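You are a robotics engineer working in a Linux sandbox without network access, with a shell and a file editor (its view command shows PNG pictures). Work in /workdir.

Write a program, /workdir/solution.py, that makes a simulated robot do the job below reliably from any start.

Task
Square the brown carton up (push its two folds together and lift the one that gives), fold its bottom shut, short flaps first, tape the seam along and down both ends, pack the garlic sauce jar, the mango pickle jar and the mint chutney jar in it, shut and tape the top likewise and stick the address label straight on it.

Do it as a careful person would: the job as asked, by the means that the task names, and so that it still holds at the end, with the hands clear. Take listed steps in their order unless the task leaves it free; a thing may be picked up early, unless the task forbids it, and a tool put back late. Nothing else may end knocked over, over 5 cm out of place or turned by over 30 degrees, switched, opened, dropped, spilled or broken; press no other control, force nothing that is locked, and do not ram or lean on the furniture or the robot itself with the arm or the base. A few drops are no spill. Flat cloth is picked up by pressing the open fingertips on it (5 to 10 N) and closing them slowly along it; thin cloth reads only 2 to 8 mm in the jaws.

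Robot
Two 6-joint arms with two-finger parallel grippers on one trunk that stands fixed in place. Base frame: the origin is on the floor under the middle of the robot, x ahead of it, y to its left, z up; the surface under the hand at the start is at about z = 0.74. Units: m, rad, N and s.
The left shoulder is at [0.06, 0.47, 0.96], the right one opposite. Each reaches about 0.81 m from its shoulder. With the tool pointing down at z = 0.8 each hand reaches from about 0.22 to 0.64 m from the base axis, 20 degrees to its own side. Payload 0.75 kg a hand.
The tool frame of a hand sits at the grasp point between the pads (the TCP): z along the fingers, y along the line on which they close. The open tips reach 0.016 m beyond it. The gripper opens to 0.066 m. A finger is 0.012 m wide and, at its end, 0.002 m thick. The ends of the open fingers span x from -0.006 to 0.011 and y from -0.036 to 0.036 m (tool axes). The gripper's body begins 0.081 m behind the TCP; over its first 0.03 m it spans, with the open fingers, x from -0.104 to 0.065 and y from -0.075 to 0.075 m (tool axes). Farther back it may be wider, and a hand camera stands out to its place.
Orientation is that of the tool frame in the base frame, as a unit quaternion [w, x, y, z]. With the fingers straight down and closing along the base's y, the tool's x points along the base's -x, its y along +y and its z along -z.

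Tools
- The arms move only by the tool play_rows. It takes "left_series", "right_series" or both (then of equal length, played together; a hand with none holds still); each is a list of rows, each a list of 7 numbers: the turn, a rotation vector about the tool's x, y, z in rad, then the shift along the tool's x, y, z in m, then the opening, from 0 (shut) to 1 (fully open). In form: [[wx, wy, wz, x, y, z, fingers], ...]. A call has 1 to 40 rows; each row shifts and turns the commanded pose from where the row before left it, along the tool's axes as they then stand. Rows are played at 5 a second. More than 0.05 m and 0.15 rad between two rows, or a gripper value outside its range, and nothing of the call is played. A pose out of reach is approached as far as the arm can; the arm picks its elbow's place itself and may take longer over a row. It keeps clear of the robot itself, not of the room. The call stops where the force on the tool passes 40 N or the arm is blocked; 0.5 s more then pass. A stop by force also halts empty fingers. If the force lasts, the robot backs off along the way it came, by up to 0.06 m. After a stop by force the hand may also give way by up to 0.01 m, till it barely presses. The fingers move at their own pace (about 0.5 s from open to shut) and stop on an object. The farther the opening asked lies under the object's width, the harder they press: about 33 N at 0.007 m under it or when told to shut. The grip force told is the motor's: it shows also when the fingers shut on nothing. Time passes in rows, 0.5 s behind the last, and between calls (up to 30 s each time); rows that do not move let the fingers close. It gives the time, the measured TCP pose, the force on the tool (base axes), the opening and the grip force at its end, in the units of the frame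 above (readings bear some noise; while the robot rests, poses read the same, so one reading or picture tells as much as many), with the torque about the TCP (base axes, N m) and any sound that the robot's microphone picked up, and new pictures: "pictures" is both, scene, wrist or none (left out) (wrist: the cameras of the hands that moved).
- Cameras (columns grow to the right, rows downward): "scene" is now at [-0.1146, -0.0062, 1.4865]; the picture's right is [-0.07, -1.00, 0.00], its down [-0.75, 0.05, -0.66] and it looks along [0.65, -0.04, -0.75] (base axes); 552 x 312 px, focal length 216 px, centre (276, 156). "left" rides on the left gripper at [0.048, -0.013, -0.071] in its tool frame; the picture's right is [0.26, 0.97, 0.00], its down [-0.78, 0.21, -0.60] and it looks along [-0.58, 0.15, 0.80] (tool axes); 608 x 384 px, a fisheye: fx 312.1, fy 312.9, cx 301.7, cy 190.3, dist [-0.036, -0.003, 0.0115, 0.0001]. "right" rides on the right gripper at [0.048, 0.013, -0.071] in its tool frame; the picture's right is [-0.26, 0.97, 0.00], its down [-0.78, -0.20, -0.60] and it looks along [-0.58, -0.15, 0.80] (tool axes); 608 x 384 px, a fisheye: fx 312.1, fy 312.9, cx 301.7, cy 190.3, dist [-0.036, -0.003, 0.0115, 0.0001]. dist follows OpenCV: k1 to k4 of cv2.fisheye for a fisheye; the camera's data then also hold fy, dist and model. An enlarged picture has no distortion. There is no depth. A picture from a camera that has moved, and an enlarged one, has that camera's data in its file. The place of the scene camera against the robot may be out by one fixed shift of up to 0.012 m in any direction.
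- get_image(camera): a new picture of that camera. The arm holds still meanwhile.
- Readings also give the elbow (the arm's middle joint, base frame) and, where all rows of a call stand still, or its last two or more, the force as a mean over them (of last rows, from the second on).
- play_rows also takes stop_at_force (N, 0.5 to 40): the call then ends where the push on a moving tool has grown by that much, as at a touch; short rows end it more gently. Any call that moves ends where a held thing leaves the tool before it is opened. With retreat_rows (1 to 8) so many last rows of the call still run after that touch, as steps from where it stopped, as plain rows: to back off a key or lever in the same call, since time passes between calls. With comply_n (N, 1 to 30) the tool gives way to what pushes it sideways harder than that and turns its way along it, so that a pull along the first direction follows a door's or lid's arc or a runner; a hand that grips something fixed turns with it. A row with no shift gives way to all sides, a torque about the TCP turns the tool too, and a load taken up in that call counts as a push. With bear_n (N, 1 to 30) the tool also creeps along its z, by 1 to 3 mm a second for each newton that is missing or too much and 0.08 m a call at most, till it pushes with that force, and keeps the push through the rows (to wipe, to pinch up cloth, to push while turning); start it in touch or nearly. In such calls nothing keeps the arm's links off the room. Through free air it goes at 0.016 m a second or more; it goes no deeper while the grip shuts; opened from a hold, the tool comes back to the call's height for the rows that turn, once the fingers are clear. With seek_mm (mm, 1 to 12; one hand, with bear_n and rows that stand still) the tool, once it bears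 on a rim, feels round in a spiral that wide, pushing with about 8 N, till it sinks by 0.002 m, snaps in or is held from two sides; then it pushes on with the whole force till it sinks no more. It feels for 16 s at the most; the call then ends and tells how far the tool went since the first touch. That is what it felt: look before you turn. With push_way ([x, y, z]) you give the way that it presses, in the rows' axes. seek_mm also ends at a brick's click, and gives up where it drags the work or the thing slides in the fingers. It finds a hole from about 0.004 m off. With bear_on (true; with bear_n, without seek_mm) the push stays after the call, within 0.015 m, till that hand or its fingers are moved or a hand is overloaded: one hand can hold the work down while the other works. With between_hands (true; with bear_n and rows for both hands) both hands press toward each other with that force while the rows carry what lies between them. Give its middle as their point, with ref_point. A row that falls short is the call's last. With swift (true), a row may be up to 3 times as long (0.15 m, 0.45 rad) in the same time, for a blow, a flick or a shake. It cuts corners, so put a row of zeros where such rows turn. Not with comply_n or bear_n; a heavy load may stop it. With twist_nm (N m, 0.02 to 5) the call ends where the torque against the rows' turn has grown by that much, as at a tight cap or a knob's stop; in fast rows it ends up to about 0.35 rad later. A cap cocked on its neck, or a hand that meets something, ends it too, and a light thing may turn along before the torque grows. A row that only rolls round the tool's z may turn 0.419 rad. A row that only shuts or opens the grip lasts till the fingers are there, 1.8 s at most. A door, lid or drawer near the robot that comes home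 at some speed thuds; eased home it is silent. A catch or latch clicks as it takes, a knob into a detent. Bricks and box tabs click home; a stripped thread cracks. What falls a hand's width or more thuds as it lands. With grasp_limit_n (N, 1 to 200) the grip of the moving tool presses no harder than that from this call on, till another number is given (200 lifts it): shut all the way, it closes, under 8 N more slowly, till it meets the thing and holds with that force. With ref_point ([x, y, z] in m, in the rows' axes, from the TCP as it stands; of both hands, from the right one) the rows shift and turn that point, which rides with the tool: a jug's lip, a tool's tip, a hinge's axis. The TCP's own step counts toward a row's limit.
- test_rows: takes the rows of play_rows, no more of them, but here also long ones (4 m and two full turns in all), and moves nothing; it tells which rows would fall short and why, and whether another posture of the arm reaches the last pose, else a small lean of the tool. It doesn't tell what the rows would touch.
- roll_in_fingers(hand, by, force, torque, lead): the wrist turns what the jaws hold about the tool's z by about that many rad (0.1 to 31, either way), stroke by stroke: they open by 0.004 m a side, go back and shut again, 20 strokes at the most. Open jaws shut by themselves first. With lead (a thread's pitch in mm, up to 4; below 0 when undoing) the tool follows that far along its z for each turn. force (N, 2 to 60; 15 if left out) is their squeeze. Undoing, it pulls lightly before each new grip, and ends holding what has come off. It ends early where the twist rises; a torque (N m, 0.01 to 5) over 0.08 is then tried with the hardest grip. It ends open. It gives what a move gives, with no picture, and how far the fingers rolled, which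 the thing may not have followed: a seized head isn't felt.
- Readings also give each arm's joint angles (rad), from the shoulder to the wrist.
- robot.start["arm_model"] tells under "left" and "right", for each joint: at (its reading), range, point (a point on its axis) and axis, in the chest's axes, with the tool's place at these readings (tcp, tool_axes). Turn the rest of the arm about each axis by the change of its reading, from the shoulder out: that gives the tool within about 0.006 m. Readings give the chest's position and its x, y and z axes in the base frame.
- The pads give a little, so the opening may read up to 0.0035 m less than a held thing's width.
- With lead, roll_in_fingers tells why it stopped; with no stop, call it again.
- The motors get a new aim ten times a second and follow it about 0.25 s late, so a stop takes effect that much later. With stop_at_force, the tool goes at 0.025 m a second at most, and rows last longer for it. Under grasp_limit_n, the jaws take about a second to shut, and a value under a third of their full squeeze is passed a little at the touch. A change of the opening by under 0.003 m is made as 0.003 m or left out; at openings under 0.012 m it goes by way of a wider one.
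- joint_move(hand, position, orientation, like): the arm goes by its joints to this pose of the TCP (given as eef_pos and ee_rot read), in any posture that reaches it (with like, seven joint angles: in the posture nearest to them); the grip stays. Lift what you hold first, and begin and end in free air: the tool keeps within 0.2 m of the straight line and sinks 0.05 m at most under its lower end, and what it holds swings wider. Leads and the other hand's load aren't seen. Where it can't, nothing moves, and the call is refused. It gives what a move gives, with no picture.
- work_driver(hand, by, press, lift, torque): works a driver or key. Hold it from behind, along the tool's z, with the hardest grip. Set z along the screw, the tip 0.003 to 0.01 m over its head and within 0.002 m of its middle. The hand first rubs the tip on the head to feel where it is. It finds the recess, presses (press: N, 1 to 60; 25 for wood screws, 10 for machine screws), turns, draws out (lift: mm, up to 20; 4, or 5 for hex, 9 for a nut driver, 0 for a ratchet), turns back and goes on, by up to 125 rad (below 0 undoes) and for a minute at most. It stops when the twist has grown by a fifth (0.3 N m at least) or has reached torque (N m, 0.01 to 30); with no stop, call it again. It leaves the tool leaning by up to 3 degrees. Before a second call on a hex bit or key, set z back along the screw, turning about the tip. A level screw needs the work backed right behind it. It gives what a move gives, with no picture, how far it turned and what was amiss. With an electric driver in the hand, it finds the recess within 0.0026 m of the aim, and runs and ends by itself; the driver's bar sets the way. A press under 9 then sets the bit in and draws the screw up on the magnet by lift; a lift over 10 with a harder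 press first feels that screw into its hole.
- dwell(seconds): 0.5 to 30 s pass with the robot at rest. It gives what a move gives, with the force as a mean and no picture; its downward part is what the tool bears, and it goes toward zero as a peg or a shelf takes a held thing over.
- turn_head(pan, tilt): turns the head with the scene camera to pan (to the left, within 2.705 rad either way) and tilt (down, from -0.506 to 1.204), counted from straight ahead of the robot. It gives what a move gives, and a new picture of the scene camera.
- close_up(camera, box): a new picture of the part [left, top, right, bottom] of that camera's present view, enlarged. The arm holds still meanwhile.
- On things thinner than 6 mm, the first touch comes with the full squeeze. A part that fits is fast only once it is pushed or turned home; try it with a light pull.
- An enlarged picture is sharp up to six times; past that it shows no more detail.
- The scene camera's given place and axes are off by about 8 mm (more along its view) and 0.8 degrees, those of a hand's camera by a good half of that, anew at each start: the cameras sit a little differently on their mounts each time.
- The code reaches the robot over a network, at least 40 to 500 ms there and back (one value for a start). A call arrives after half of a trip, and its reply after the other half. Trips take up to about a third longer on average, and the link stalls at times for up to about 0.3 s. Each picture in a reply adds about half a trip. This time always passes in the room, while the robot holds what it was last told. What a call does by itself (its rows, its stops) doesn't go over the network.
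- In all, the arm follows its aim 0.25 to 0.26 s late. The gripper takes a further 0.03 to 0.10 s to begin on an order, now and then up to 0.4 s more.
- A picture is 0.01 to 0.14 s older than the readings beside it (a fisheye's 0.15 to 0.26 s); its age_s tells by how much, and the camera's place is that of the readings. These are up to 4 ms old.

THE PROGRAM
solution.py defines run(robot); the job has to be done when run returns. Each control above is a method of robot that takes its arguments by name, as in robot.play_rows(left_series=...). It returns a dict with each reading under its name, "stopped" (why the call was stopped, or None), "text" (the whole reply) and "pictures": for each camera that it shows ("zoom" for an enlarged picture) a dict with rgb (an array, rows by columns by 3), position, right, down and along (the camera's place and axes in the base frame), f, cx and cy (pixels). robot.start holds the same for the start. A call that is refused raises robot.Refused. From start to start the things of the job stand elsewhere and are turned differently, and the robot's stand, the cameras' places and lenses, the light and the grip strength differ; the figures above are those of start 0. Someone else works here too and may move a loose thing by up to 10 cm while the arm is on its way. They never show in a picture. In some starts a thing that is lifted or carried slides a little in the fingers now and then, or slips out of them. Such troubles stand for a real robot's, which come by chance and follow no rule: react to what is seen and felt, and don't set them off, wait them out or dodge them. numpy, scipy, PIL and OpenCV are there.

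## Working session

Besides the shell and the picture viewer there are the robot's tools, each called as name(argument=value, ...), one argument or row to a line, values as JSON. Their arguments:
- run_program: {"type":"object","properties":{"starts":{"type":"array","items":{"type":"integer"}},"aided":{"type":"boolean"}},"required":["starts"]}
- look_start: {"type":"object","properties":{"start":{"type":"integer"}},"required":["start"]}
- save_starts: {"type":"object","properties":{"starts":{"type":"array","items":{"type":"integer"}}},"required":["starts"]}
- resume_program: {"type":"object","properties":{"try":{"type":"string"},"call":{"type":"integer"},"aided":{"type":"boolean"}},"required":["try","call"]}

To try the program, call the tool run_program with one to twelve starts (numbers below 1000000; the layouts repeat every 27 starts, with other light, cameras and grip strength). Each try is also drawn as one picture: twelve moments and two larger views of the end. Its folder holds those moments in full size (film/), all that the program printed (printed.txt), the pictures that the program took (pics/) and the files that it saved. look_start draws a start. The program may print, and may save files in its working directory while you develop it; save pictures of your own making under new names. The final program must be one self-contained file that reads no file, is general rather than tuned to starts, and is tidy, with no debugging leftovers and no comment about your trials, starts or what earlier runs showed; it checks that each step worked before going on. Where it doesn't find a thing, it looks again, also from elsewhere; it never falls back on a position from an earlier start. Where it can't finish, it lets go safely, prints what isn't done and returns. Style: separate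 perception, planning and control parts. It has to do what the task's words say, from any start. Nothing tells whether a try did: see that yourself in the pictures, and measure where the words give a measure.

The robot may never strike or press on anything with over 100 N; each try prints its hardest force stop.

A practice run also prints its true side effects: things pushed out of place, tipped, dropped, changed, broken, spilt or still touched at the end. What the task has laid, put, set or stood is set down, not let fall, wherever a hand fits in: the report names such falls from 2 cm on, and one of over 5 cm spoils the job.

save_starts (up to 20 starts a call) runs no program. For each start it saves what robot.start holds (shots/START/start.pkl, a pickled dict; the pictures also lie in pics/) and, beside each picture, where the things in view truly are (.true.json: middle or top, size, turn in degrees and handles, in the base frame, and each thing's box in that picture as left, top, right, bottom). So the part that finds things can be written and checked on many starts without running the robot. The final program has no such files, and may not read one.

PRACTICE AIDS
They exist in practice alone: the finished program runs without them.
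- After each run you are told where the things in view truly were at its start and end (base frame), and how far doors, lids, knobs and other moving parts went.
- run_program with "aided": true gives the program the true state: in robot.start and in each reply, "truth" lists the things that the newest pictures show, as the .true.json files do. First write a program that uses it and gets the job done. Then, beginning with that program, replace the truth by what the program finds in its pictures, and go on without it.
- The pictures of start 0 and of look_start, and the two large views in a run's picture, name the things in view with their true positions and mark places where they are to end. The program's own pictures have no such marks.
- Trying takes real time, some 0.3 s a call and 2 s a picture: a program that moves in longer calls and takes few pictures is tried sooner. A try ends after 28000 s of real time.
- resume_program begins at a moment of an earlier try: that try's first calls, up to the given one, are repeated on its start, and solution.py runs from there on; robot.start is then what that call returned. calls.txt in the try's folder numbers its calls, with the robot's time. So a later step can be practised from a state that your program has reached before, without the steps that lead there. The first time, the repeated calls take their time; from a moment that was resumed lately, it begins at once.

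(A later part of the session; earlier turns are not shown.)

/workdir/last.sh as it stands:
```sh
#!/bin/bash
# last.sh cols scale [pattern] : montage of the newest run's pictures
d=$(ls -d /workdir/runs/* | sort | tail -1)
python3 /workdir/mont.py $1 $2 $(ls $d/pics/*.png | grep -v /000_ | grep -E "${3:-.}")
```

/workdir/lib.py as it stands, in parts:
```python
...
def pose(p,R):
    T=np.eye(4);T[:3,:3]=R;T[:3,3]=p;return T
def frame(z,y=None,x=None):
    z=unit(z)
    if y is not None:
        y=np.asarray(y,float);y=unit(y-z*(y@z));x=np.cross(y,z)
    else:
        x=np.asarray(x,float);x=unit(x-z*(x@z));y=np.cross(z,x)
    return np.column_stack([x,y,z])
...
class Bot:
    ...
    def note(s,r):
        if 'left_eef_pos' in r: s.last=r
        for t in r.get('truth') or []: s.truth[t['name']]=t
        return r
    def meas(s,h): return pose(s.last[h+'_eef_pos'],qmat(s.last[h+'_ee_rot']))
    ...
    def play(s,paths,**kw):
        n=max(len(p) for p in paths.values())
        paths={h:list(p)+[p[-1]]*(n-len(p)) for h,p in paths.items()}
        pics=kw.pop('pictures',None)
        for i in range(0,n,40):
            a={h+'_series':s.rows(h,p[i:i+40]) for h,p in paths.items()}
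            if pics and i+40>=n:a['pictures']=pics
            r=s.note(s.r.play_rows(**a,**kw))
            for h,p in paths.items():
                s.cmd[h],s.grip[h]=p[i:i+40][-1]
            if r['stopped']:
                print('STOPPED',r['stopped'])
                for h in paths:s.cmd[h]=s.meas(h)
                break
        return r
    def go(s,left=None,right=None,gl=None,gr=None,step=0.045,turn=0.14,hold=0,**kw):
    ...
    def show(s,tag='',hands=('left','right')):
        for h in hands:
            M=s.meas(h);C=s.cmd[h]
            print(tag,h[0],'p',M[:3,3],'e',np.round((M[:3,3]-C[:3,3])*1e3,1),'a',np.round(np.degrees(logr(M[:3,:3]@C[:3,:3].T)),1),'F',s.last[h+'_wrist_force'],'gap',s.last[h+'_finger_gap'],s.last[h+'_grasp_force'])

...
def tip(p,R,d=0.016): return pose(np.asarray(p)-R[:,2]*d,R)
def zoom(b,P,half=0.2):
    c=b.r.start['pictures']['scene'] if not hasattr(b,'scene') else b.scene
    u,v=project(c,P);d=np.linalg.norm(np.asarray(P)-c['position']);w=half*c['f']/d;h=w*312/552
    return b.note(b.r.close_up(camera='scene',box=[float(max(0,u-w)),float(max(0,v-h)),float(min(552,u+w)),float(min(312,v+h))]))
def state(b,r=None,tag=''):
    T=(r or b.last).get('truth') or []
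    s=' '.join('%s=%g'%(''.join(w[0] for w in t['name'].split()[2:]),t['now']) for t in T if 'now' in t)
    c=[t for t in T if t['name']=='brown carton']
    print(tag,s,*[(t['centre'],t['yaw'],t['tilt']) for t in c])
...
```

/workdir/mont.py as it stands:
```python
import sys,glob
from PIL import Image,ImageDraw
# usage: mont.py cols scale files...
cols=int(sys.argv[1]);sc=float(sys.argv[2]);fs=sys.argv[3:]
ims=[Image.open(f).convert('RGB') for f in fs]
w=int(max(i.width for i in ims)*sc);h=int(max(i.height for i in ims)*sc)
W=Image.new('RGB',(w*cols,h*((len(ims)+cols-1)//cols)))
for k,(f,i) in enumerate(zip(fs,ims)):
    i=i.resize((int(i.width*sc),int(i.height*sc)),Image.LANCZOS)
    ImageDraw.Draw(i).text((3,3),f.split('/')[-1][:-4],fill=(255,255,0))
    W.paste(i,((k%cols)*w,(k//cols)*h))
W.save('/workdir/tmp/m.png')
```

View /workdir/tmp/m.png

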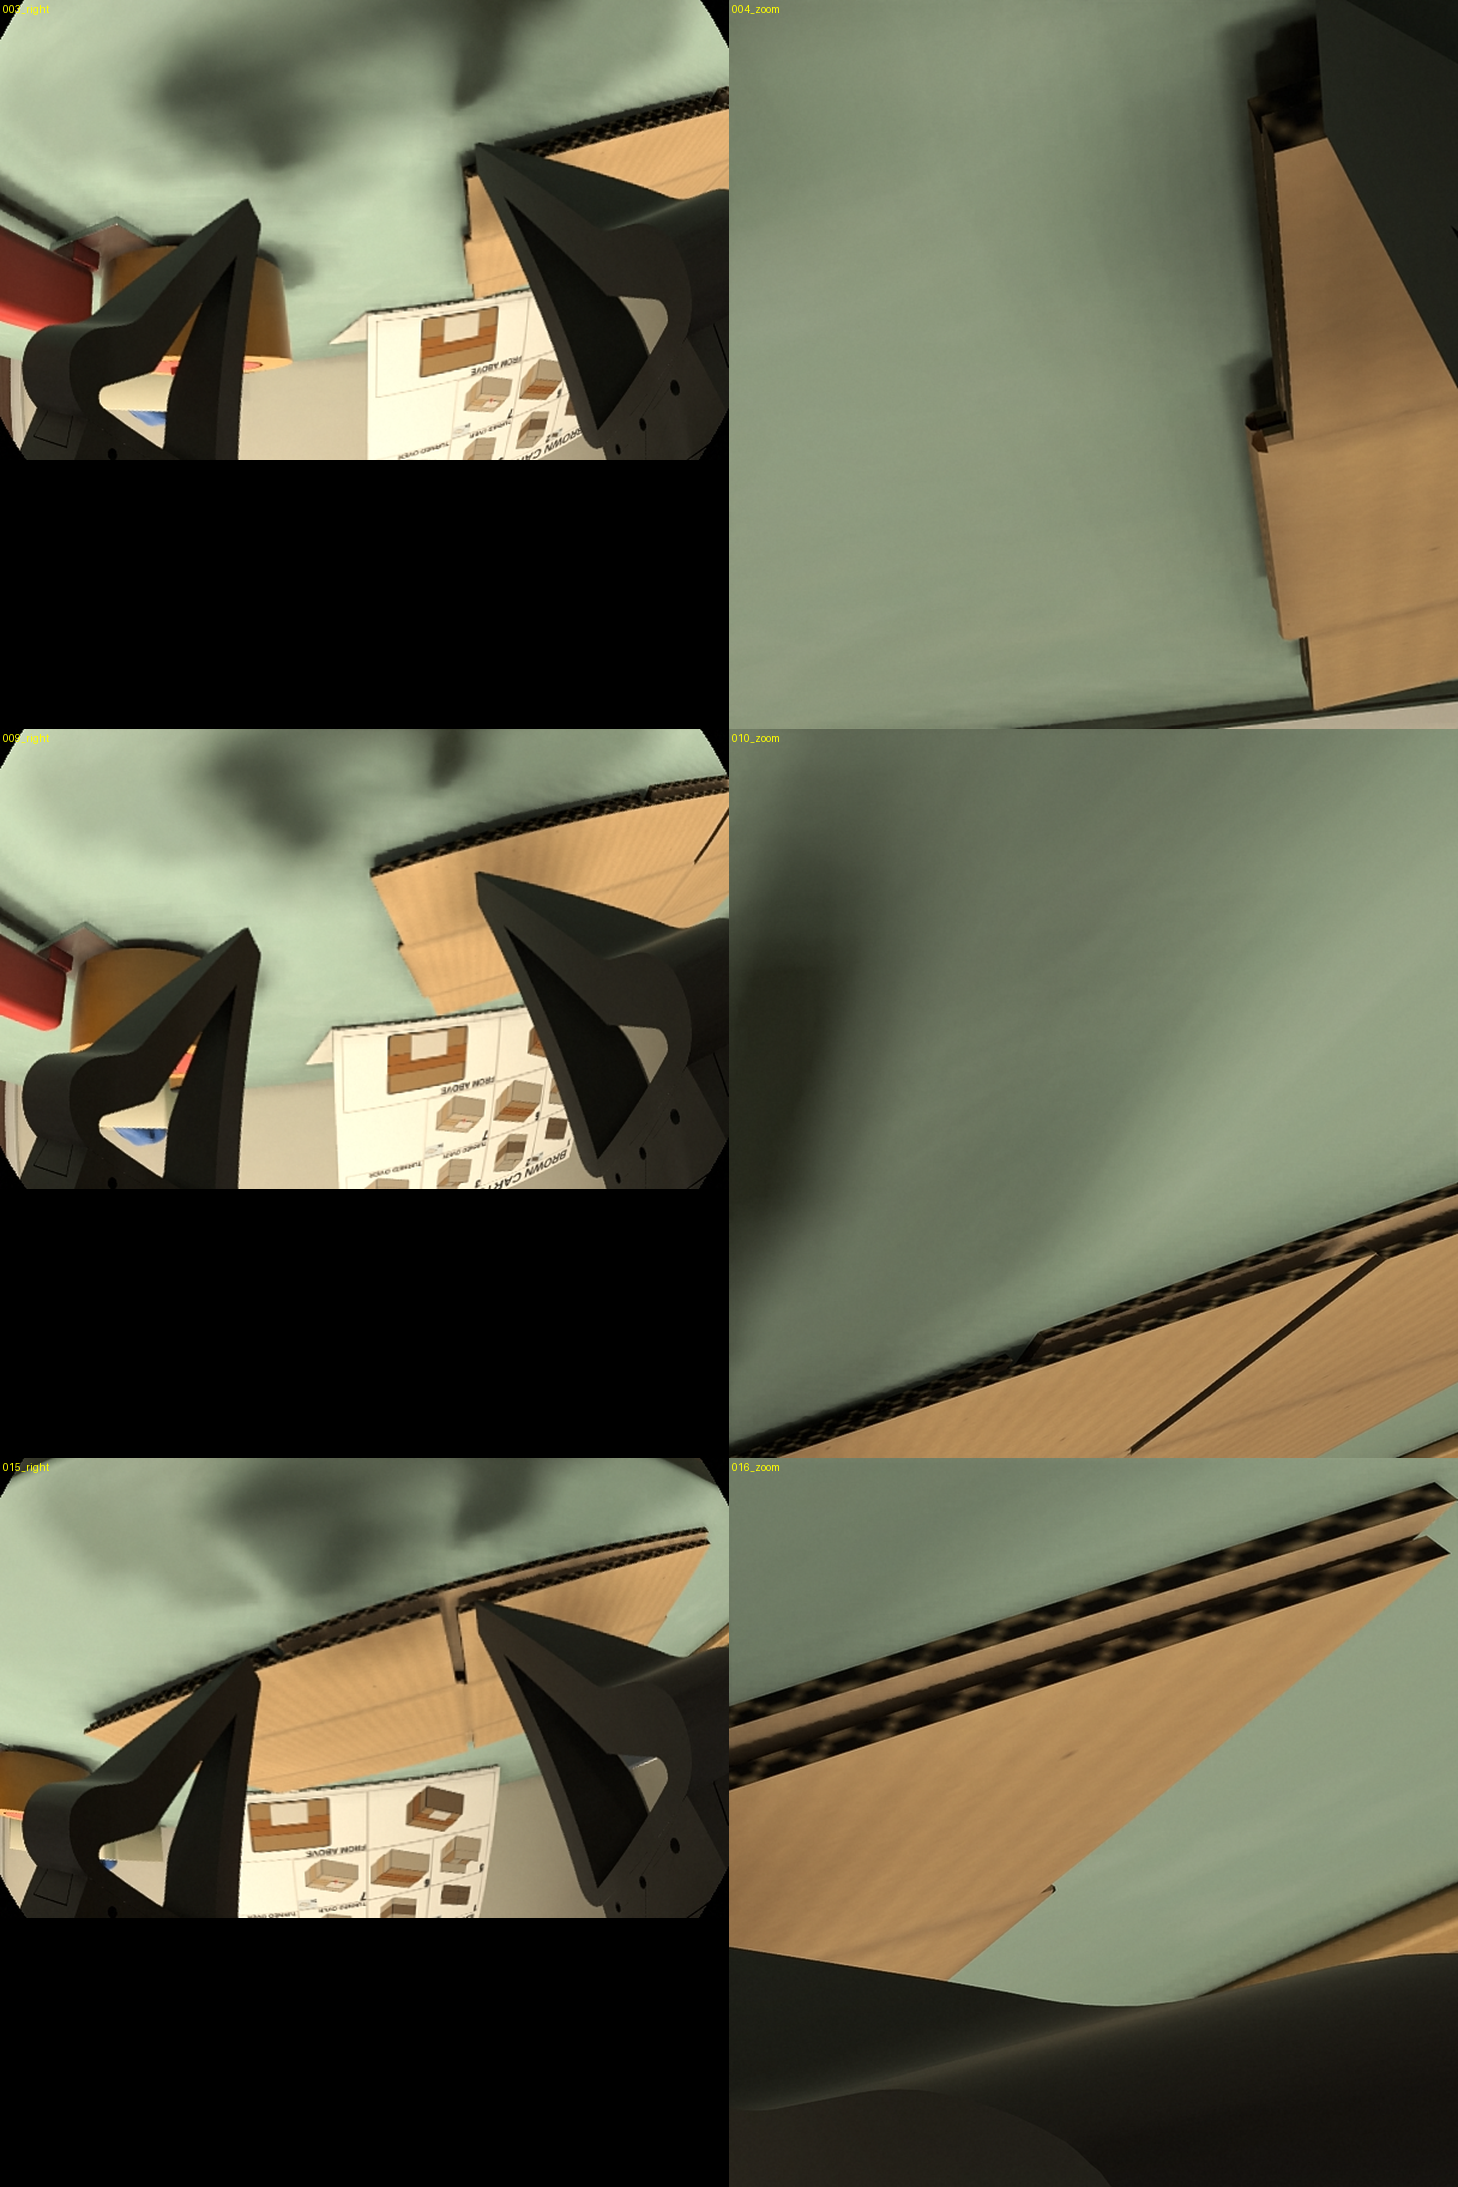

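```bash
cd /workdir; python3 - <<'EOF'
s=open('lib.py').read()
s=s.replace("""            if r['stopped']:
                print('STOPPED',r['stopped'])""","""            extra=[l for l in r['text'].split('\\n') if not l.startswith(('time_s','left_','right_','chest','head pan','left joints','right joints','stopped'))]
            if extra:print('NOTE',extra)
            if r['stopped']:
                print('STOPPED',r['stopped'][:90])""")
s=s.replace("""    s=' '.join('%s=%g'%(''.join(w[0] for w in t['name'].split()[2:]),t['now']) for t in T if 'now' in t)""","""    D={''.join(w[0] for w in t['name'].split()[2:]):t['now'] for t in T if 'now' in t}
    sq=D.get('lw',D.get('rw',180-D.get('bw',181)))
    s='sq=%g '%sq+' '.join('%s=%g'%(k,v) for k,v in sorted(D.items()) if k[-1]=='f' and abs(v)>1)""")
open('lib.py','w').write(s)
EOF
cat > solution.py <<'EOF'
import sys,time
sys.path.insert(0,'/workdir')
from lib import *
def run(robot):
    t0=time.time()
    b=Bot(robot)
    def sq():
        for n in('left','right'):
            for t in b.last['truth']:
                if t['name']=='brown carton %s wall'%n:return t['now']
        return 0
    for tl,tr,who in [(35,-5,'left'),(35,-5,'right'),(25,10,'left'),(45,-15,'left')]:
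        c=b.truth['brown carton'];yaw=np.radians(c['yaw']);C=np.array(c['centre']);C[2]=0.74
        u=np.array([np.cos(yaw),np.sin(yaw),0]);a=np.cross(Z,u)
        RL=frame(u*np.sin(np.radians(tl))-Z*np.cos(np.radians(tl)),y=a)
        RR=frame(-u*np.sin(np.radians(tr))-Z*np.cos(np.radians(tr)),y=-a)
        Lf=C-0.105*u;H=C+0.105*u;Rf=C+0.245*u
        print('TRIAL',tl,tr,who)
        b.go(left=tip(Lf-0.025*u+Z*0.1,RL),right=tip(Rf+0.025*u+Z*0.1,RR))
        b.go(left=tip(Lf-0.025*u+Z*0.03,RL),right=tip(Rf+0.025*u+Z*0.03,RR))
        b.go(left=tip(Lf-0.025*u+Z*0.002,RL),right=tip(Rf+0.025*u-Z*0.004,RR),step=0.01)
        for d,z in ((0.01,0),(0.015,0.02),(0.025,0.03),(0.035,0.04),(0.045,0.04)):
            r=b.go(left=tip(Lf+d*0.3*u+Z*(0.002+z*(who=='left')),RL),right=tip(Rf-d*u+Z*(-0.004+z*(who=='right')),RR),step=0.004)
            state(b,r,'%g %g %s %s'%(d,z,r['left_wrist_force'],r['right_wrist_force']))
            if r['stopped'] or sq()>3:break
        state(b,zoom(b,C+0.07*u+Z*0.05,0.28))
        if sq()>3:break
        b.go(left=tip(Lf+Z*0.002,RL),right=tip(Rf-0.01*u,RR),step=0.01)
        b.go(left=tip(Lf-0.025*u+Z*0.01,RL),right=tip(Rf+0.025*u+Z*0.01,RR),step=0.01)
    print(time.time()-t0)
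EOF
```

```text
(no output)
```

run_program(
  starts=[0],
  aided=true,
)

```text
start 0: the program ran to its end; ended at 64 s after 44 calls; force stops 0; side effects: parcel board was pushed out of place; carton left is still touched; picture: runs/009_start0/film.png
truly, at the start (base frame, m): brown carton middle [0.442, -0.068, 0.742], turned -69.0 degrees; garlic sauce jar middle [0.42, 0.348, 0.782], turned -90.0 degrees; brown carton inside top [0.401, -0.085, 0.813], turned -69.0 degrees; mango pickle jar middle [0.42, 0.268, 0.782], turned -90.0 degrees; mint chutney jar middle [0.42, 0.188, 0.782], turned -90.0 degrees; address label middle [0.56, 0.224, 0.815], turned -101.0 degrees; brown carton left bottom flap middle [0.353, -0.066, 0.748], turned to 0.0 degrees (shut 90.0, open 0.0); brown carton front bottom flap middle [0.362, -0.1, 0.742], turned to 0.0 degrees (shut 90.0, open 0.0); brown carton left wall middle [0.429, -0.036, 0.748], turned to 2.0 degrees (shut 90.0, open 0.0); brown carton left top flap middle [0.506, -0.006, 0.748], turned to 0.0 degrees (shut 90.0, open 0.0); brown carton front top flap middle [0.523, -0.037, 0.742], turned to 0.0 degrees (shut 90.0, open 0.0); brown carton back bottom flap middle [0.413, -0.23, 0.751], turned to 0.0 degrees (shut 90.0, open 0.0); brown carton back wall middle [0.493, -0.199, 0.751], turned to 178.0 degrees (shut 90.0, open 0.0); preserves board middle [0.42, 0.268, 0.744], turned -90.0 degrees; brown carton back top flap middle [0.574, -0.167, 0.751], turned to 0.0 degrees (shut 90.0, open 0.0); label feeder middle [0.592, 0.217, 0.777], turned -101.0 degrees
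truly, at the end (base frame, m): brown carton middle [0.386, 0.171, 0.742], turned -93.0 degrees; garlic sauce jar middle [0.418, 0.469, 0.782], turned -93.0 degrees; brown carton inside top [0.341, 0.174, 0.813], turned -93.0 degrees; mango pickle jar middle [0.414, 0.411, 0.782], turned -92.0 degrees; mint chutney jar middle [0.41, 0.34, 0.773], turned 173.0 degrees; address label middle [0.56, 0.224, 0.815], turned -101.0 degrees; brown carton left wall middle [0.387, 0.206, 0.748], turned to 2.0 degrees (shut 90.0, open 0.0); brown carton left bottom flap middle [0.305, 0.211, 0.748], turned to 0.0 degrees (shut 90.0, open 0.0); brown carton left top flap middle [0.47, 0.202, 0.748], turned to -0.1 degrees (shut 90.0, open 0.0); brown carton front bottom flap middle [0.299, 0.176, 0.742], turned to 0.2 degrees (shut 90.0, open 0.0); brown carton front top flap middle [0.472, 0.166, 0.742], turned to 0.1 degrees (shut 90.0, open 0.0); preserves board middle [0.414, 0.39, 0.744], turned -93.0 degrees; brown carton right wall middle [0.376, -0.004, 0.744], turned to 2.0 degrees (shut 90.0, open 0.0); brown carton right top flap middle [0.458, -0.008, 0.744], turned to -0.0 degrees (shut 90.0, open 0.0); brown carton right bottom flap middle [0.293, 0.001, 0.744], turned to -0.0 degrees (shut 90.0, open 0.0); brown carton back wall middle [0.378, 0.032, 0.751], turned to 178.0 degrees (shut 90.0, open 0.0)
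truly, parts that move: brown carton left bottom flap turns from 90 (shut) to 0 (open) degrees: 0 at the start, 0 to 0 on the way, 0 at the end; brown carton front bottom flap turns from 90 (shut) to 0 (open) degrees: 0 at the start, 0 to 0.2 on the way, 0.2 at the end; brown carton left wall turns from 90 (shut) to 0 (open) degrees: 2 at the start, 2 to 2 on the way, 2 at the end; brown carton left top flap turns from 90 (shut) to 0 (open) degrees: 0 at the start, -0.1 to 0 on the way, -0.1 at the end; brown carton front top flap turns from 90 (shut) to 0 (open) degrees: 0 at the start, 0 to 0.1 on the way, 0.1 at the end; brown carton back bottom flap turns from 90 (shut) to 0 (open) degrees: 0 at the start, 0 to 0 on the way, 0 at the end; brown carton back wall turns from 90 (shut) to 0 (open) degrees: 178 at the start, 178 to 178 on the way, 178 at the end; brown carton back top flap turns from 90 (shut) to 0 (open) degrees: 0 at the start, 0 to 0.5 on the way, 0.4 at the end
TRIAL 35 -5 left
0.01 0 [-17.2, 24.9, 19.8] [-7.8, -13.2, 5.2] sq=2  ([0.444, -0.064, 0.742], -70.0, 0)
0.015 0.02 [-2.2, 5.5, -2.7] [-0.7, -10.6, 5.0] sq=2  ([0.442, -0.062, 0.742], -69.0, 0)
0.025 0.03 [-5.8, 11.2, -4.5] [-2.5, -15.3, 5.8] sq=2  ([0.44, -0.059, 0.742], -69.0, 0)
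0.035 0.04 [-3.6, 1.6, -7.0] [-15.7, -8.4, 3.2] sq=2  ([0.435, -0.027, 0.742], -71.0, 0)
0.045 0.04 [-3.0, 3.7, -5.2] [-16.2, -10.4, 4.2] sq=2  ([0.432, -0.018, 0.742], -71.0, 0)
 sq=2  ([0.432, -0.018, 0.742], -71.0, 0)
TRIAL 35 -5 right
0.01 0 [-11.1, 3.2, 26.4] [-16.0, -10.8, 3.2] sq=2  ([0.42, 0.019, 0.742], -73.0, 0)
0.015 0.02 [-11.8, 2.4, 23.6] [2.9, 1.3, -6.6] sq=2  ([0.42, 0.021, 0.742], -73.0, 0)
0.025 0.03 [-1.9, 0.1, 10.4] [-1.0, -3.9, -8.7] sq=2  ([0.417, 0.028, 0.742], -73.0, 0)
0.035 0.04 [-11.0, 8.9, 16.3] [-1.1, -6.4, -9.3] sq=2  ([0.417, 0.028, 0.743], -73.0, 1)
0.045 0.04 [-16.3, 17.2, 22.7] [-1.6, -12.3, -6.8] sq=2  ([0.418, 0.029, 0.744], -73.0, 1)
 sq=2  ([0.419, 0.029, 0.744], -73.0, 1)
TRIAL 25 10 left
0.01 0 [-7.8, 14.1, 16.8] [-14.9, -17.4, 7.6] sq=2  ([0.39, 0.049, 0.742], -89.0, 0)
0.015 0.02 [-1.8, 1.3, -4.9] [-12.2, -14.8, 7.7] sq=2  ([0.387, 0.056, 0.742], -89.0, 0)
0.025 0.03 [-1.6, 1.6, -8.5] [-13.0, -14.5, 6.3] sq=2  ([0.386, 0.068, 0.742], -89.0, 0)
0.035 0.04 [-3.3, 2.2, -9.0] [-12.6, -15.7, 7.7] sq=2  ([0.386, 0.078, 0.742], -89.0, 0)
0.045 0.04 [-4.4, 3.8, -6.2] [-12.5, -16.3, 6.3] sq=2  ([0.385, 0.088, 0.742], -90.0, 0)
 sq=2  ([0.385, 0.088, 0.742], -90.0, 0)
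TRIAL 45 -15 left
0.01 0 [-7.9, 4.4, 19.3] [-17.3, -32.1, 15.0] sq=2  ([0.379, 0.11, 0.742], -91.0, 0)
0.015 0.02 [4.5, -0.4, -7.9] [-9.8, -23.9, 11.3] sq=2  ([0.379, 0.117, 0.742], -91.0, 0)
0.025 0.03 [9.2, -3.2, -9.3] [-13.1, -25.1, 10.8] sq=2  ([0.382, 0.128, 0.742], -92.0, 0)
0.035 0.04 [9.6, -2.9, -9.5] [-12.1, -23.9, 12.3] sq=2  ([0.383, 0.138, 0.742], -92.0, 0)
0.045 0.04 [5.6, -0.2, -8.3] [-10.6, -18.0, 5.5] sq=2  ([0.383, 0.151, 0.743], -92.0, 0)
 sq=2  ([0.383, 0.152, 0.743], -92.0, 0)
123.78657031059265
```

```bash
cd /workdir; cat >> lib.py <<'EOF'
def at(p,R,off): return pose(np.asarray(p)-R@np.asarray(off,float),R)
def sqa(b):
    for t in b.last['truth']:
        if t['name'] in('brown carton left wall','brown carton right wall'):return t['now']
        if t['name']=='brown carton back wall':return 180-t['now']
    return 0
def cframe(b):
    c=b.truth['brown carton'];yaw=np.radians(c['yaw']);C=np.array(c['centre']);C[2]=0.74
    u=np.array([np.cos(yaw),np.sin(yaw),0]);return C,u,np.cross(Z,u)
def lean(d,t): return np.asarray(d)*np.sin(np.radians(t))-Z*np.cos(np.radians(t))
EOF
cat > solution.py <<'EOF'
import sys,time
sys.path.insert(0,'/workdir')
from lib import *
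def run(robot):
    t0=time.time()
    b=Bot(robot)
    C,u,a=cframe(b)
    RL=frame(lean(u,30),y=u);OL=[0.002,-0.034,0.016]
    RR=frame(lean(-u,3),y=-a);OR=[-0.006,0,0.016]
    Lf=C-0.105*u;H=C+0.105*u;Rf=C+0.245*u
    b.go(left=at(Lf-0.025*u+Z*0.15,RL,OL),right=at(Rf+0.025*u+Z*0.15,RR,OR))
    b.go(left=at(Lf-0.025*u+Z*0.03,RL,OL),right=at(Rf+0.025*u+Z*0.03,RR,OR))
    b.go(left=at(Lf-0.02*u-Z*0.008,RL,OL),right=at(Rf+0.02*u-Z*0.008,RR,OR),step=0.01);b.show('down')
    for d in (0.01,0.025,0.04,0.05,0.06,0.07,0.08):
        r=b.go(left=at(Lf-0.0*u-Z*0.004,RL,OL),right=at(Rf-d*u-Z*0.006,RR,OR),step=0.004)
        state(b,r,'%g %s %s %s %s'%(d,r['left_wrist_force'],r['right_wrist_force'],r['left_eef_pos'],r['right_eef_pos']))
        if r['stopped'] or sqa(b)>3:break
    state(b,zoom(b,C+0.07*u+Z*0.05,0.28))
    print(time.time()-t0)
EOF
```

```text
(no output)
```

run_program(
  starts=[0],
  aided=true,
)

```text
start 0: the program ran to its end; ended at 18 s after 11 calls; force stops 1, the hardest at 40 N; side effects: carton is still touched; carton back is still touched; picture: runs/010_start0/film.png
truly, at the start (base frame, m): brown carton middle [0.442, -0.068, 0.742], turned -69.0 degrees; garlic sauce jar middle [0.42, 0.348, 0.782], turned -90.0 degrees; brown carton inside top [0.401, -0.085, 0.813], turned -69.0 degrees; mango pickle jar middle [0.42, 0.268, 0.782], turned -90.0 degrees; mint chutney jar middle [0.42, 0.188, 0.782], turned -90.0 degrees; address label middle [0.56, 0.224, 0.815], turned -101.0 degrees; brown carton left bottom flap middle [0.353, -0.066, 0.748], turned to 0.0 degrees (shut 90.0, open 0.0); brown carton front bottom flap middle [0.362, -0.1, 0.742], turned to 0.0 degrees (shut 90.0, open 0.0); brown carton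 left wall middle [0.429, -0.036, 0.748], turned to 2.0 degrees (shut 90.0, open 0.0); brown carton left top flap middle [0.506, -0.006, 0.748], turned to 0.0 degrees (shut 90.0, open 0.0); brown carton front top flap middle [0.523, -0.037, 0.742], turned to 0.0 degrees (shut 90.0, open 0.0); brown carton back bottom flap middle [0.413, -0.23, 0.751], turned to 0.0 degrees (shut 90.0, open 0.0); brown carton back wall middle [0.493, -0.199, 0.751], turned to 178.0 degrees (shut 90.0, open 0.0); preserves board middle [0.42, 0.268, 0.744], turned -90.0 degrees; brown carton back top flap middle [0.574, -0.167, 0.751], turned to 0.0 degrees (shut 90.0, open 0.0); label feeder middle [0.592, 0.217, 0.777], turned -101.0 degrees
truly, at the end (base frame, m): brown carton middle [0.442, -0.066, 0.742], turned -69.0 degrees; garlic sauce jar middle [0.42, 0.348, 0.782], turned -90.0 degrees; brown carton inside top [0.401, -0.082, 0.814], turned -69.0 degrees; mango pickle jar middle [0.42, 0.268, 0.782], turned -90.0 degrees; mint chutney jar middle [0.42, 0.188, 0.782], turned -90.0 degrees; address label middle [0.56, 0.224, 0.815], turned -101.0 degrees; brown carton left wall middle [0.43, -0.033, 0.748], turned to 2.0 degrees (shut 90.0, open 0.0); brown carton right wall middle [0.506, -0.229, 0.744], turned to 2.0 degrees (shut 90.0, open 0.0); brown carton left top flap middle [0.506, -0.003, 0.748], turned to 0.0 degrees (shut 90.0, open 0.0); brown carton left bottom flap middle [0.353, -0.063, 0.748], turned to 0.0 degrees (shut 90.0, open 0.0); brown carton back wall middle [0.493, -0.196, 0.751], turned to 178.0 degrees (shut 90.0, open 0.0); brown carton right bottom flap middle [0.429, -0.259, 0.744], turned to 0.0 degrees (shut 90.0, open 0.0); brown carton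 front top flap middle [0.523, -0.034, 0.742], turned to 0.0 degrees (shut 90.0, open 0.0); brown carton front bottom flap middle [0.362, -0.097, 0.742], turned to 0.1 degrees (shut 90.0, open 0.0); brown carton back top flap middle [0.573, -0.165, 0.751], turned to 0.0 degrees (shut 90.0, open 0.0); brown carton back bottom flap middle [0.412, -0.227, 0.751], turned to 0.0 degrees (shut 90.0, open 0.0)
truly, parts that move: brown carton left bottom flap turns from 90 (shut) to 0 (open) degrees: 0 at the start, 0 to 0 on the way, 0 at the end; brown carton front bottom flap turns from 90 (shut) to 0 (open) degrees: 0 at the start, 0 to 0.1 on the way, 0.1 at the end; brown carton left wall turns from 90 (shut) to 0 (open) degrees: 2 at the start, 2 to 2 on the way, 2 at the end; brown carton left top flap turns from 90 (shut) to 0 (open) degrees: 0 at the start, 0 to 0 on the way, 0 at the end; brown carton front top flap turns from 90 (shut) to 0 (open) degrees: 0 at the start, 0 to 0 on the way, 0 at the end; brown carton back bottom flap turns from 90 (shut) to 0 (open) degrees: 0 at the start, 0 to 0 on the way, 0 at the end; brown carton back wall turns from 90 (shut) to 0 (open) degrees: 178 at the start, 178 to 178 on the way, 178 at the end; brown carton back top flap turns from 90 (shut) to 0 (open) degrees: 0 at the start, 0 to 0 on the way, 0 at the end
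down l p [0.4046 0.0299 0.7717] e [1.6 1.9 8.8] a [ 0.1 -0.3 -0. ] F [-7.6, 10.3, 17.3] gap 0.0659 0.0
down r p [ 0.5424 -0.3197  0.7556] e [3.  2.1 7.9] a [ 0.8 -0.5  0.3] F [5.8, 1.2, 8.1] gap 0.0659 0.2
0.01 [-13.2, 17.9, 11.1] [18.3, -4.3, 7.3] [0.4144, 0.0133, 0.7717] [0.5373, -0.3059, 0.7556] sq=2  ([0.442, -0.068, 0.742], -69.0, 0)
0.025 [-11.8, 16.8, 10.0] [11.1, -10.4, 7.8] [0.4146, 0.0129, 0.7717] [0.5344, -0.2983, 0.7557] sq=2  ([0.442, -0.066, 0.742], -69.0, 0)
0.04 [-10.6, 16.2, 10.8] [17.0, -16.8, 7.9] [0.4149, 0.0131, 0.7717] [0.5344, -0.2974, 0.7557] sq=2  ([0.442, -0.066, 0.742], -69.0, 0)
0.05 [-9.9, 15.4, 12.2] [9.0, -24.0, 6.5] [0.415, 0.0136, 0.7716] [0.5344, -0.2976, 0.7557] sq=2  ([0.442, -0.066, 0.742], -69.0, 0)
0.06 [-9.6, 15.1, 11.3] [6.9, -28.7, 7.4] [0.4152, 0.0137, 0.7716] [0.5346, -0.2979, 0.7557] sq=2  ([0.442, -0.066, 0.742], -69.0, 0)
0.07 [-9.9, 16.2, 11.4] [1.2, -35.2, 7.2] [0.4152, 0.0138, 0.7716] [0.5351, -0.2984, 0.7558] sq=2  ([0.442, -0.065, 0.742], -69.0, 0)
NOTE ['stops so far: 1, the hardest at 40 N']
STOPPED stopped in row 3 (right hand): the force on the tool passed its limit at 40 N (the reading
0.08 [-1.4, 2.8, 3.1] [-3.4, -0.6, 0.8] [0.4152, 0.0141, 0.7716] [0.5349, -0.2991, 0.756] sq=2  ([0.442, -0.066, 0.742], -69.0, 0)
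 sq=2  ([0.442, -0.066, 0.742], -69.0, 0)
27.80669379234314
```

```bash
cd /workdir; ./last.sh 2 1.2
```

```text
(no output)
```

View /workdir/tmp/m.png

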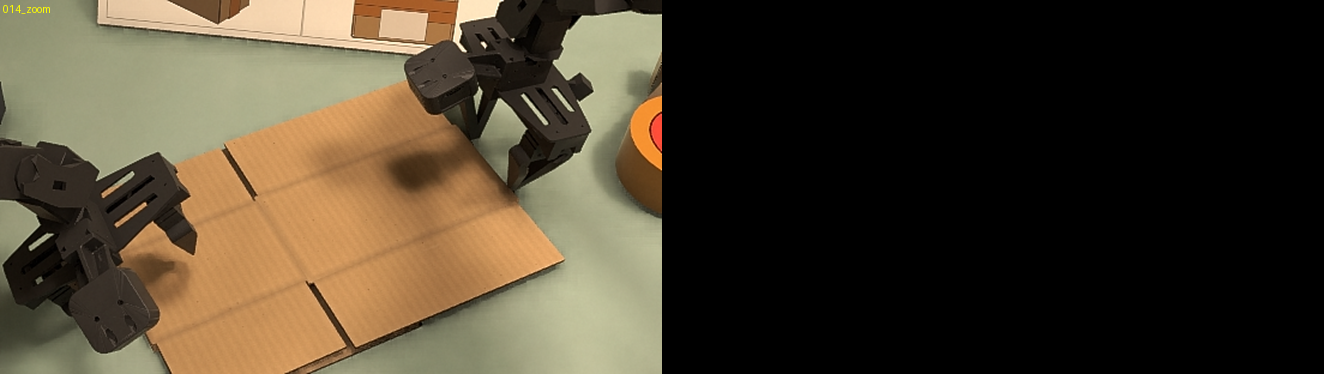

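```bash
cd /workdir; cat > solution.py <<'EOF'
import sys,time
sys.path.insert(0,'/workdir')
from lib import *
def run(robot):
    t0=time.time()
    b=Bot(robot)
    C,u,a=cframe(b)
    RL=frame(lean(u,30),y=u);OL=[0.002,-0.034,0.016]
    RR=frame(lean(-u,0),y=-a);OR=[-0.006,0,0.016]
    Lf=C-0.105*u;H=C+0.105*u;Rf=C+0.245*u
    b.go(left=at(Lf-0.025*u+Z*0.15,RL,OL),right=at(Rf+0.025*u+Z*0.15,RR,OR))
    b.go(left=at(Lf-0.025*u+Z*0.03,RL,OL),right=at(Rf+0.025*u+Z*0.03,RR,OR))
    b.go(left=at(Lf-0.02*u-Z*0.008,RL,OL),right=at(Rf+0.02*u-Z*0.008,RR,OR),step=0.01)
    for d,zl,zr in ((0.025,0,0),(0.04,0,0.02),(0.05,0,0.03),(0.06,0,0.04),(0.06,0,0),(0.06,0.02,0),(0.06,0.04,0),(0.06,0.04,0.04),(0.07,0.04,0.04),(0.08,0.04,0.04)):
        r=b.go(left=at(Lf-0.0*u+Z*(zl-0.004),RL,OL),right=at(Rf-d*u+Z*(zr-0.006),RR,OR),step=0.004)
        state(b,r,'%g %s %s %s %s'%(d,r['left_wrist_force'],r['right_wrist_force'],r['left_eef_pos'],r['right_eef_pos']))
        if r['stopped'] or sqa(b)>3:break
    state(b,zoom(b,C+0.07*u+Z*0.05,0.28))
    for n in('brown carton right wall','brown carton right bottom flap','brown carton left bottom flap'):print(b.truth.get(n))
    print(time.time()-t0)
EOF
```

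```text
(no output)
```

run_program(
  starts=[0],
  aided=true,
)

```text
start 0: the program ran to its end; ended at 16 s after 8 calls; force stops 0; side effects: carton is still touched; carton back is still touched; picture: runs/011_start0/film.png
truly, at the start (base frame, m): brown carton middle [0.442, -0.068, 0.742], turned -69.0 degrees; garlic sauce jar middle [0.42, 0.348, 0.782], turned -90.0 degrees; brown carton inside top [0.401, -0.085, 0.813], turned -69.0 degrees; mango pickle jar middle [0.42, 0.268, 0.782], turned -90.0 degrees; mint chutney jar middle [0.42, 0.188, 0.782], turned -90.0 degrees; address label middle [0.56, 0.224, 0.815], turned -101.0 degrees; brown carton left bottom flap middle [0.353, -0.066, 0.748], turned to 0.0 degrees (shut 90.0, open 0.0); brown carton front bottom flap middle [0.362, -0.1, 0.742], turned to 0.0 degrees (shut 90.0, open 0.0); brown carton left wall middle [0.429, -0.036, 0.748], turned to 2.0 degrees (shut 90.0, open 0.0); brown carton left top flap middle [0.506, -0.006, 0.748], turned to 0.0 degrees (shut 90.0, open 0.0); brown carton front top flap middle [0.523, -0.037, 0.742], turned to 0.0 degrees (shut 90.0, open 0.0); brown carton back bottom flap middle [0.413, -0.23, 0.751], turned to 0.0 degrees (shut 90.0, open 0.0); brown carton back wall middle [0.493, -0.199, 0.751], turned to 178.0 degrees (shut 90.0, open 0.0); preserves board middle [0.42, 0.268, 0.744], turned -90.0 degrees; brown carton back top flap middle [0.574, -0.167, 0.751], turned to 0.0 degrees (shut 90.0, open 0.0); label feeder middle [0.592, 0.217, 0.777], turned -101.0 degrees
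truly, at the end (base frame, m): brown carton middle [0.437, -0.064, 0.742], turned -71.0 degrees; garlic sauce jar middle [0.42, 0.348, 0.782], turned -90.0 degrees; brown carton inside top [0.395, -0.078, 0.813], turned -71.0 degrees; mango pickle jar middle [0.42, 0.268, 0.782], turned -90.0 degrees; mint chutney jar middle [0.42, 0.188, 0.782], turned -90.0 degrees; address label middle [0.56, 0.224, 0.815], turned -101.0 degrees; brown carton left wall middle [0.426, -0.029, 0.759], turned to 10.7 degrees (shut 90.0, open 0.0); brown carton right wall middle [0.493, -0.229, 0.755], turned to 10.7 degrees (shut 90.0, open 0.0); brown carton left top flap middle [0.504, -0.003, 0.759], turned to 0.0 degrees (shut 90.0, open 0.0); brown carton left bottom flap middle [0.347, -0.055, 0.759], turned to 0.0 degrees (shut 90.0, open 0.0); brown carton right top flap middle [0.571, -0.202, 0.755], turned to -0.0 degrees (shut 90.0, open 0.0); brown carton back wall middle [0.481, -0.194, 0.772], turned to 169.3 degrees (shut 90.0, open 0.0); brown carton right bottom flap middle [0.415, -0.255, 0.755], turned to -0.0 degrees (shut 90.0, open 0.0); brown carton front top flap middle [0.519, -0.036, 0.742], turned to 0.1 degrees (shut 90.0, open 0.0); brown carton front bottom flap middle [0.355, -0.091, 0.742], turned to 0.0 degrees (shut 90.0, open 0.0); brown carton back top flap middle [0.563, -0.166, 0.772], turned to 0.0 degrees (shut 90.0, open 0.0)
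truly, parts that move: brown carton left bottom flap turns from 90 (shut) to 0 (open) degrees: 0 at the start, 0 to 0 on the way, 0 at the end; brown carton front bottom flap turns from 90 (shut) to 0 (open) degrees: 0 at the start, 0 to 0 on the way, 0 at the end; brown carton left wall turns from 90 (shut) to 0 (open) degrees: 2 at the start, 2 to 10.7 on the way, 10.7 at the end; brown carton left top flap turns from 90 (shut) to 0 (open) degrees: 0 at the start, 0 to 0 on the way, 0 at the end; brown carton front top flap turns from 90 (shut) to 0 (open) degrees: 0 at the start, 0 to 0.1 on the way, 0.1 at the end; brown carton back bottom flap turns from 90 (shut) to 0 (open) degrees: 0 at the start, 0 to 0 on the way, 0 at the end; brown carton back wall turns from 90 (shut) to 0 (open) degrees: 178 at the start, 169.3 to 178 on the way, 169.3 at the end; brown carton back top flap turns from 90 (shut) to 0 (open) degrees: 0 at the start, 0 to 0 on the way, 0 at the end
0.025 [-17.5, 24.2, 13.9] [10.8, -8.2, 6.7] [0.4135, 0.0161, 0.7715] [0.5325, -0.2945, 0.7556] sq=2  ([0.441, -0.062, 0.742], -69.0, 0)
0.04 [-15.7, 23.2, 14.1] [19.4, -12.4, -7.1] [0.4137, 0.016, 0.7715] [0.5252, -0.2963, 0.7567] sq=2  ([0.439, -0.063, 0.742], -70.0, 0)
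0.05 [-14.6, 22.4, 14.1] [14.3, -20.2, -7.4] [0.4137, 0.016, 0.7714] [0.5241, -0.2963, 0.7653] sq=2  ([0.439, -0.063, 0.745], -71.0, 2)
0.06 [-14.6, 22.1, 14.8] [3.5, -26.1, -6.2] [0.4138, 0.016, 0.7714] [0.5223, -0.2953, 0.7755] sq=10.6  ([0.437, -0.064, 0.742], -71.0, 0)
 sq=10.7  ([0.437, -0.064, 0.742], -71.0, 0)
None
{'name': 'brown carton right bottom flap', 'centre': [0.415, -0.255, 0.755], 'handles': [[0.382, -0.243, 0.751]], 'moves': 'turns', 'axis': [-0.31, 0.93, -0.19], 'pivot': [0.449, -0.243, 0.755], 'now': -0.0, 'shut_open': [90.0, 0.0]}
{'name': 'brown carton left bottom flap', 'centre': [0.347, -0.055, 0.759], 'handles': [[0.329, -0.085, 0.763]], 'moves': 'turns', 'axis': [0.31, -0.93, 0.19], 'pivot': [0.381, -0.044, 0.759], 'now': 0.0, 'shut_open': [90.0, 0.0]}
24.433695793151855
```

```bash
cd /workdir
cat > solution.py <<'EOF'
import sys,time
sys.path.insert(0,'/workdir')
from lib import *
def run(robot):
    t0=time.time()
    b=Bot(robot)
    C,u,a=cframe(b)
    RL=lambda t:frame(lean(u,t),y=u);OL=lambda g:[0.002,-0.001-0.033*g,0.016]
    RR=lambda t:frame(lean(-u,t),y=-a);OR=[-0.006,0,0.016]
    Lf=C-0.105*u;H=C+0.105*u;Rf=C+0.245*u
    b.go(left=at(Lf-0.025*u+Z*0.15,RL(30),OL(1)),right=at(Rf+0.025*u+Z*0.15,RR(0),OR))
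    b.go(left=at(Lf-0.025*u+Z*0.03,RL(30),OL(1)),right=at(Rf+0.025*u+Z*0.03,RR(0),OR))
    b.go(left=at(Lf-0.02*u-Z*0.008,RL(30),OL(1)),right=at(Rf+0.02*u-Z*0.008,RR(0),OR),step=0.01)
    def rep(tag):
        r=b.last;state(b,r,'%s %s %s %s'%(tag,r['right_wrist_force'],np.round((b.meas('right')-b.cmd['right'])[:3,3]*1e3),r['right_eef_pos']))
    for d,zl,zr in ((0.025,0,0),(0.04,0,0.02),(0.05,0,0.03),(0.06,0,0.04),(0.07,0.0,0.04)):
        r=b.go(left=at(Lf-0.0*u+Z*(zl-0.004),RL(30),OL(1)),right=at(Rf-d*u+Z*(zr-0.006),RR(0),OR),step=0.004);rep(d)
        if r['stopped'] or sqa(b)>3:break
    def arc(th):
        t=np.radians(th)
        return at(H+(0.14*np.cos(t)-0.012)*u+Z*(0.14*np.sin(t)),RR(np.clip(th-10,0,60)*0.8),OR)
    def lf(th):
        g=np.clip(1-(th-10)/30,0,1);return at(Lf-Z*0.004,RL(30+np.clip(th-10,0,75)*0.4),OL(g)),g
    b.go(right=arc(12),step=0.01);rep('12')
    last=12
    for th in (30,60,90,105):
        ts=np.arange(last+3,th+0.1,3)
        b.play({'right':[(arc(t),1) for t in ts],'left':[lf(t) for t in ts]});last=th
        zoom(b,C+0.07*u+Z*0.05,0.28);rep(th)
    for th in (90,75,60):
        b.play({'right':[(arc(t),1) for t in np.arange(last-3,th-0.1,-3)]});last=th;rep(th)
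    T=b.cmd['right'].copy();T[:3,3]+=u*0.06+Z*0.0
    b.go(right=T,step=0.01);rep('off')
    b.note(robot.dwell(seconds=10))
    state(b,zoom(b,C+0.07*u+Z*0.05,0.28))
    print(time.time()-t0)
EOF
```

```text
(no output)
```

run_program(
  starts=[0],
  aided=true,
)

```text
start 0: the program crashed; ended at 19 s after 11 calls; force stops 1, the hardest at 40 N; side effects: none; picture: runs/012_start0/film.png
truly, at the start (base frame, m): brown carton middle [0.442, -0.068, 0.742], turned -69.0 degrees; garlic sauce jar middle [0.42, 0.348, 0.782], turned -90.0 degrees; brown carton inside top [0.401, -0.085, 0.813], turned -69.0 degrees; mango pickle jar middle [0.42, 0.268, 0.782], turned -90.0 degrees; mint chutney jar middle [0.42, 0.188, 0.782], turned -90.0 degrees; address label middle [0.56, 0.224, 0.815], turned -101.0 degrees; brown carton left bottom flap middle [0.353, -0.066, 0.748], turned to 0.0 degrees (shut 90.0, open 0.0); brown carton front bottom flap middle [0.362, -0.1, 0.742], turned to 0.0 degrees (shut 90.0, open 0.0); brown carton left wall middle [0.429, -0.036, 0.748], turned to 2.0 degrees (shut 90.0, open 0.0); brown carton left top flap middle [0.506, -0.006, 0.748], turned to 0.0 degrees (shut 90.0, open 0.0); brown carton front top flap middle [0.523, -0.037, 0.742], turned to 0.0 degrees (shut 90.0, open 0.0); brown carton back bottom flap middle [0.413, -0.23, 0.751], turned to 0.0 degrees (shut 90.0, open 0.0); brown carton back wall middle [0.493, -0.199, 0.751], turned to 178.0 degrees (shut 90.0, open 0.0); preserves board middle [0.42, 0.268, 0.744], turned -90.0 degrees; brown carton back top flap middle [0.574, -0.167, 0.751], turned to 0.0 degrees (shut 90.0, open 0.0); label feeder middle [0.592, 0.217, 0.777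], turned -101.0 degrees
truly, at the end (base frame, m): brown carton middle [0.441, -0.068, 0.742], turned -71.0 degrees; garlic sauce jar middle [0.42, 0.348, 0.782], turned -90.0 degrees; brown carton inside top [0.399, -0.083, 0.813], turned -71.0 degrees; mango pickle jar middle [0.42, 0.268, 0.782], turned -90.0 degrees; mint chutney jar middle [0.42, 0.188, 0.782], turned -90.0 degrees; address label middle [0.56, 0.224, 0.815], turned -101.0 degrees; brown carton left wall middle [0.429, -0.035, 0.748], turned to 2.0 degrees (shut 90.0, open 0.0); brown carton right wall middle [0.498, -0.234, 0.744], turned to 2.0 degrees (shut 90.0, open 0.0); brown carton left top flap middle [0.507, -0.008, 0.748], turned to 0.0 degrees (shut 90.0, open 0.0); brown carton left bottom flap middle [0.351, -0.062, 0.748], turned to 0.0 degrees (shut 90.0, open 0.0); brown carton right top flap middle [0.575, -0.207, 0.744], turned to -0.0 degrees (shut 90.0, open 0.0); brown carton back wall middle [0.486, -0.2, 0.751], turned to 178.0 degrees (shut 90.0, open 0.0); brown carton right bottom flap middle [0.42, -0.26, 0.744], turned to -0.0 degrees (shut 90.0, open 0.0); brown carton front top flap middle [0.522, -0.04, 0.742], turned to 0.0 degrees (shut 90.0, open 0.0); brown carton front bottom flap middle [0.359, -0.096, 0.742], turned to 0.1 degrees (shut 90.0, open 0.0); brown carton back top flap middle [0.568, -0.172, 0.751], turned to 0.0 degrees (shut 90.0, open 0.0)
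truly, parts that move: brown carton left bottom flap turns from 90 (shut) to 0 (open) degrees: 0 at the start, 0 to 0 on the way, 0 at the end; brown carton front bottom flap turns from 90 (shut) to 0 (open) degrees: 0 at the start, 0 to 0.1 on the way, 0.1 at the end; brown carton left wall turns from 90 (shut) to 0 (open) degrees: 2 at the start, 2 to 10.6 on the way, 2 at the end; brown carton left top flap turns from 90 (shut) to 0 (open) degrees: 0 at the start, 0 to 0 on the way, 0 at the end; brown carton front top flap turns from 90 (shut) to 0 (open) degrees: 0 at the start, 0 to 0.1 on the way, 0 at the end; brown carton back bottom flap turns from 90 (shut) to 0 (open) degrees: 0 at the start, 0 to 0 on the way, 0 at the end; brown carton back wall turns from 90 (shut) to 0 (open) degrees: 178 at the start, 169.4 to 178 on the way, 178 at the end; brown carton back top flap turns from 90 (shut) to 0 (open) degrees: 0 at the start, 0 to 0 on the way, 0 at the end
0.025 [10.8, -8.2, 6.7] [ 10. -16.   6.] [0.5325, -0.2945, 0.7556] sq=2  ([0.441, -0.062, 0.742], -69.0, 0)
0.04 [19.4, -12.4, -7.1] [  8. -31. -13.] [0.5252, -0.2963, 0.7567] sq=2  ([0.439, -0.063, 0.742], -70.0, 0)
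0.05 [14.3, -20.2, -7.4] [ 10. -41. -15.] [0.5241, -0.2963, 0.7653] sq=2  ([0.439, -0.063, 0.745], -71.0, 2)
0.06 [3.5, -26.1, -6.2] [ 12. -49. -15.] [0.5223, -0.2953, 0.7755] sq=10.6  ([0.437, -0.064, 0.742], -71.0, 0)
12 [18.6, 2.2, -5.4] [ -3.  -7. -10.] [0.524, -0.2958, 0.7745] sq=8.5  ([0.438, -0.064, 0.743], -71.0, 1)
NOTE ['stops so far: 1, the hardest at 40 N']
STOPPED stopped in row 2 (left hand): the force on the tool passed its limit at 40 N (the readings
30 [3.2, 0.9, 1.7] [0. 0. 0.] [0.5263, -0.3004, 0.777] sq=2  ([0.441, -0.068, 0.742], -71.0, 0)
Traceback (most recent call last):
  File "solution.py", line 28, in run
    b.play({'right':[(arc(t),1) for t in ts],'left':[lf(t) for t in ts]});last=th
    ~~~~~~^^^^^^^^^^^^^^^^^^^^^^^^^^^^^^^^^^^^^^^^^^^^^^^^^^^^^^^^^^^^^^^
  File "/workdir/lib.py", line 47, in play
    r=s.note(s.r.play_rows(**a,**kw))
             ~~~~~~~~~~~~~^^^^^^^^^^
Refused: row 1 steps farther than a row can; nothing moved
```

```bash
cd /workdir; ./last.sh 3 0.85
```

```text
(no output)
```

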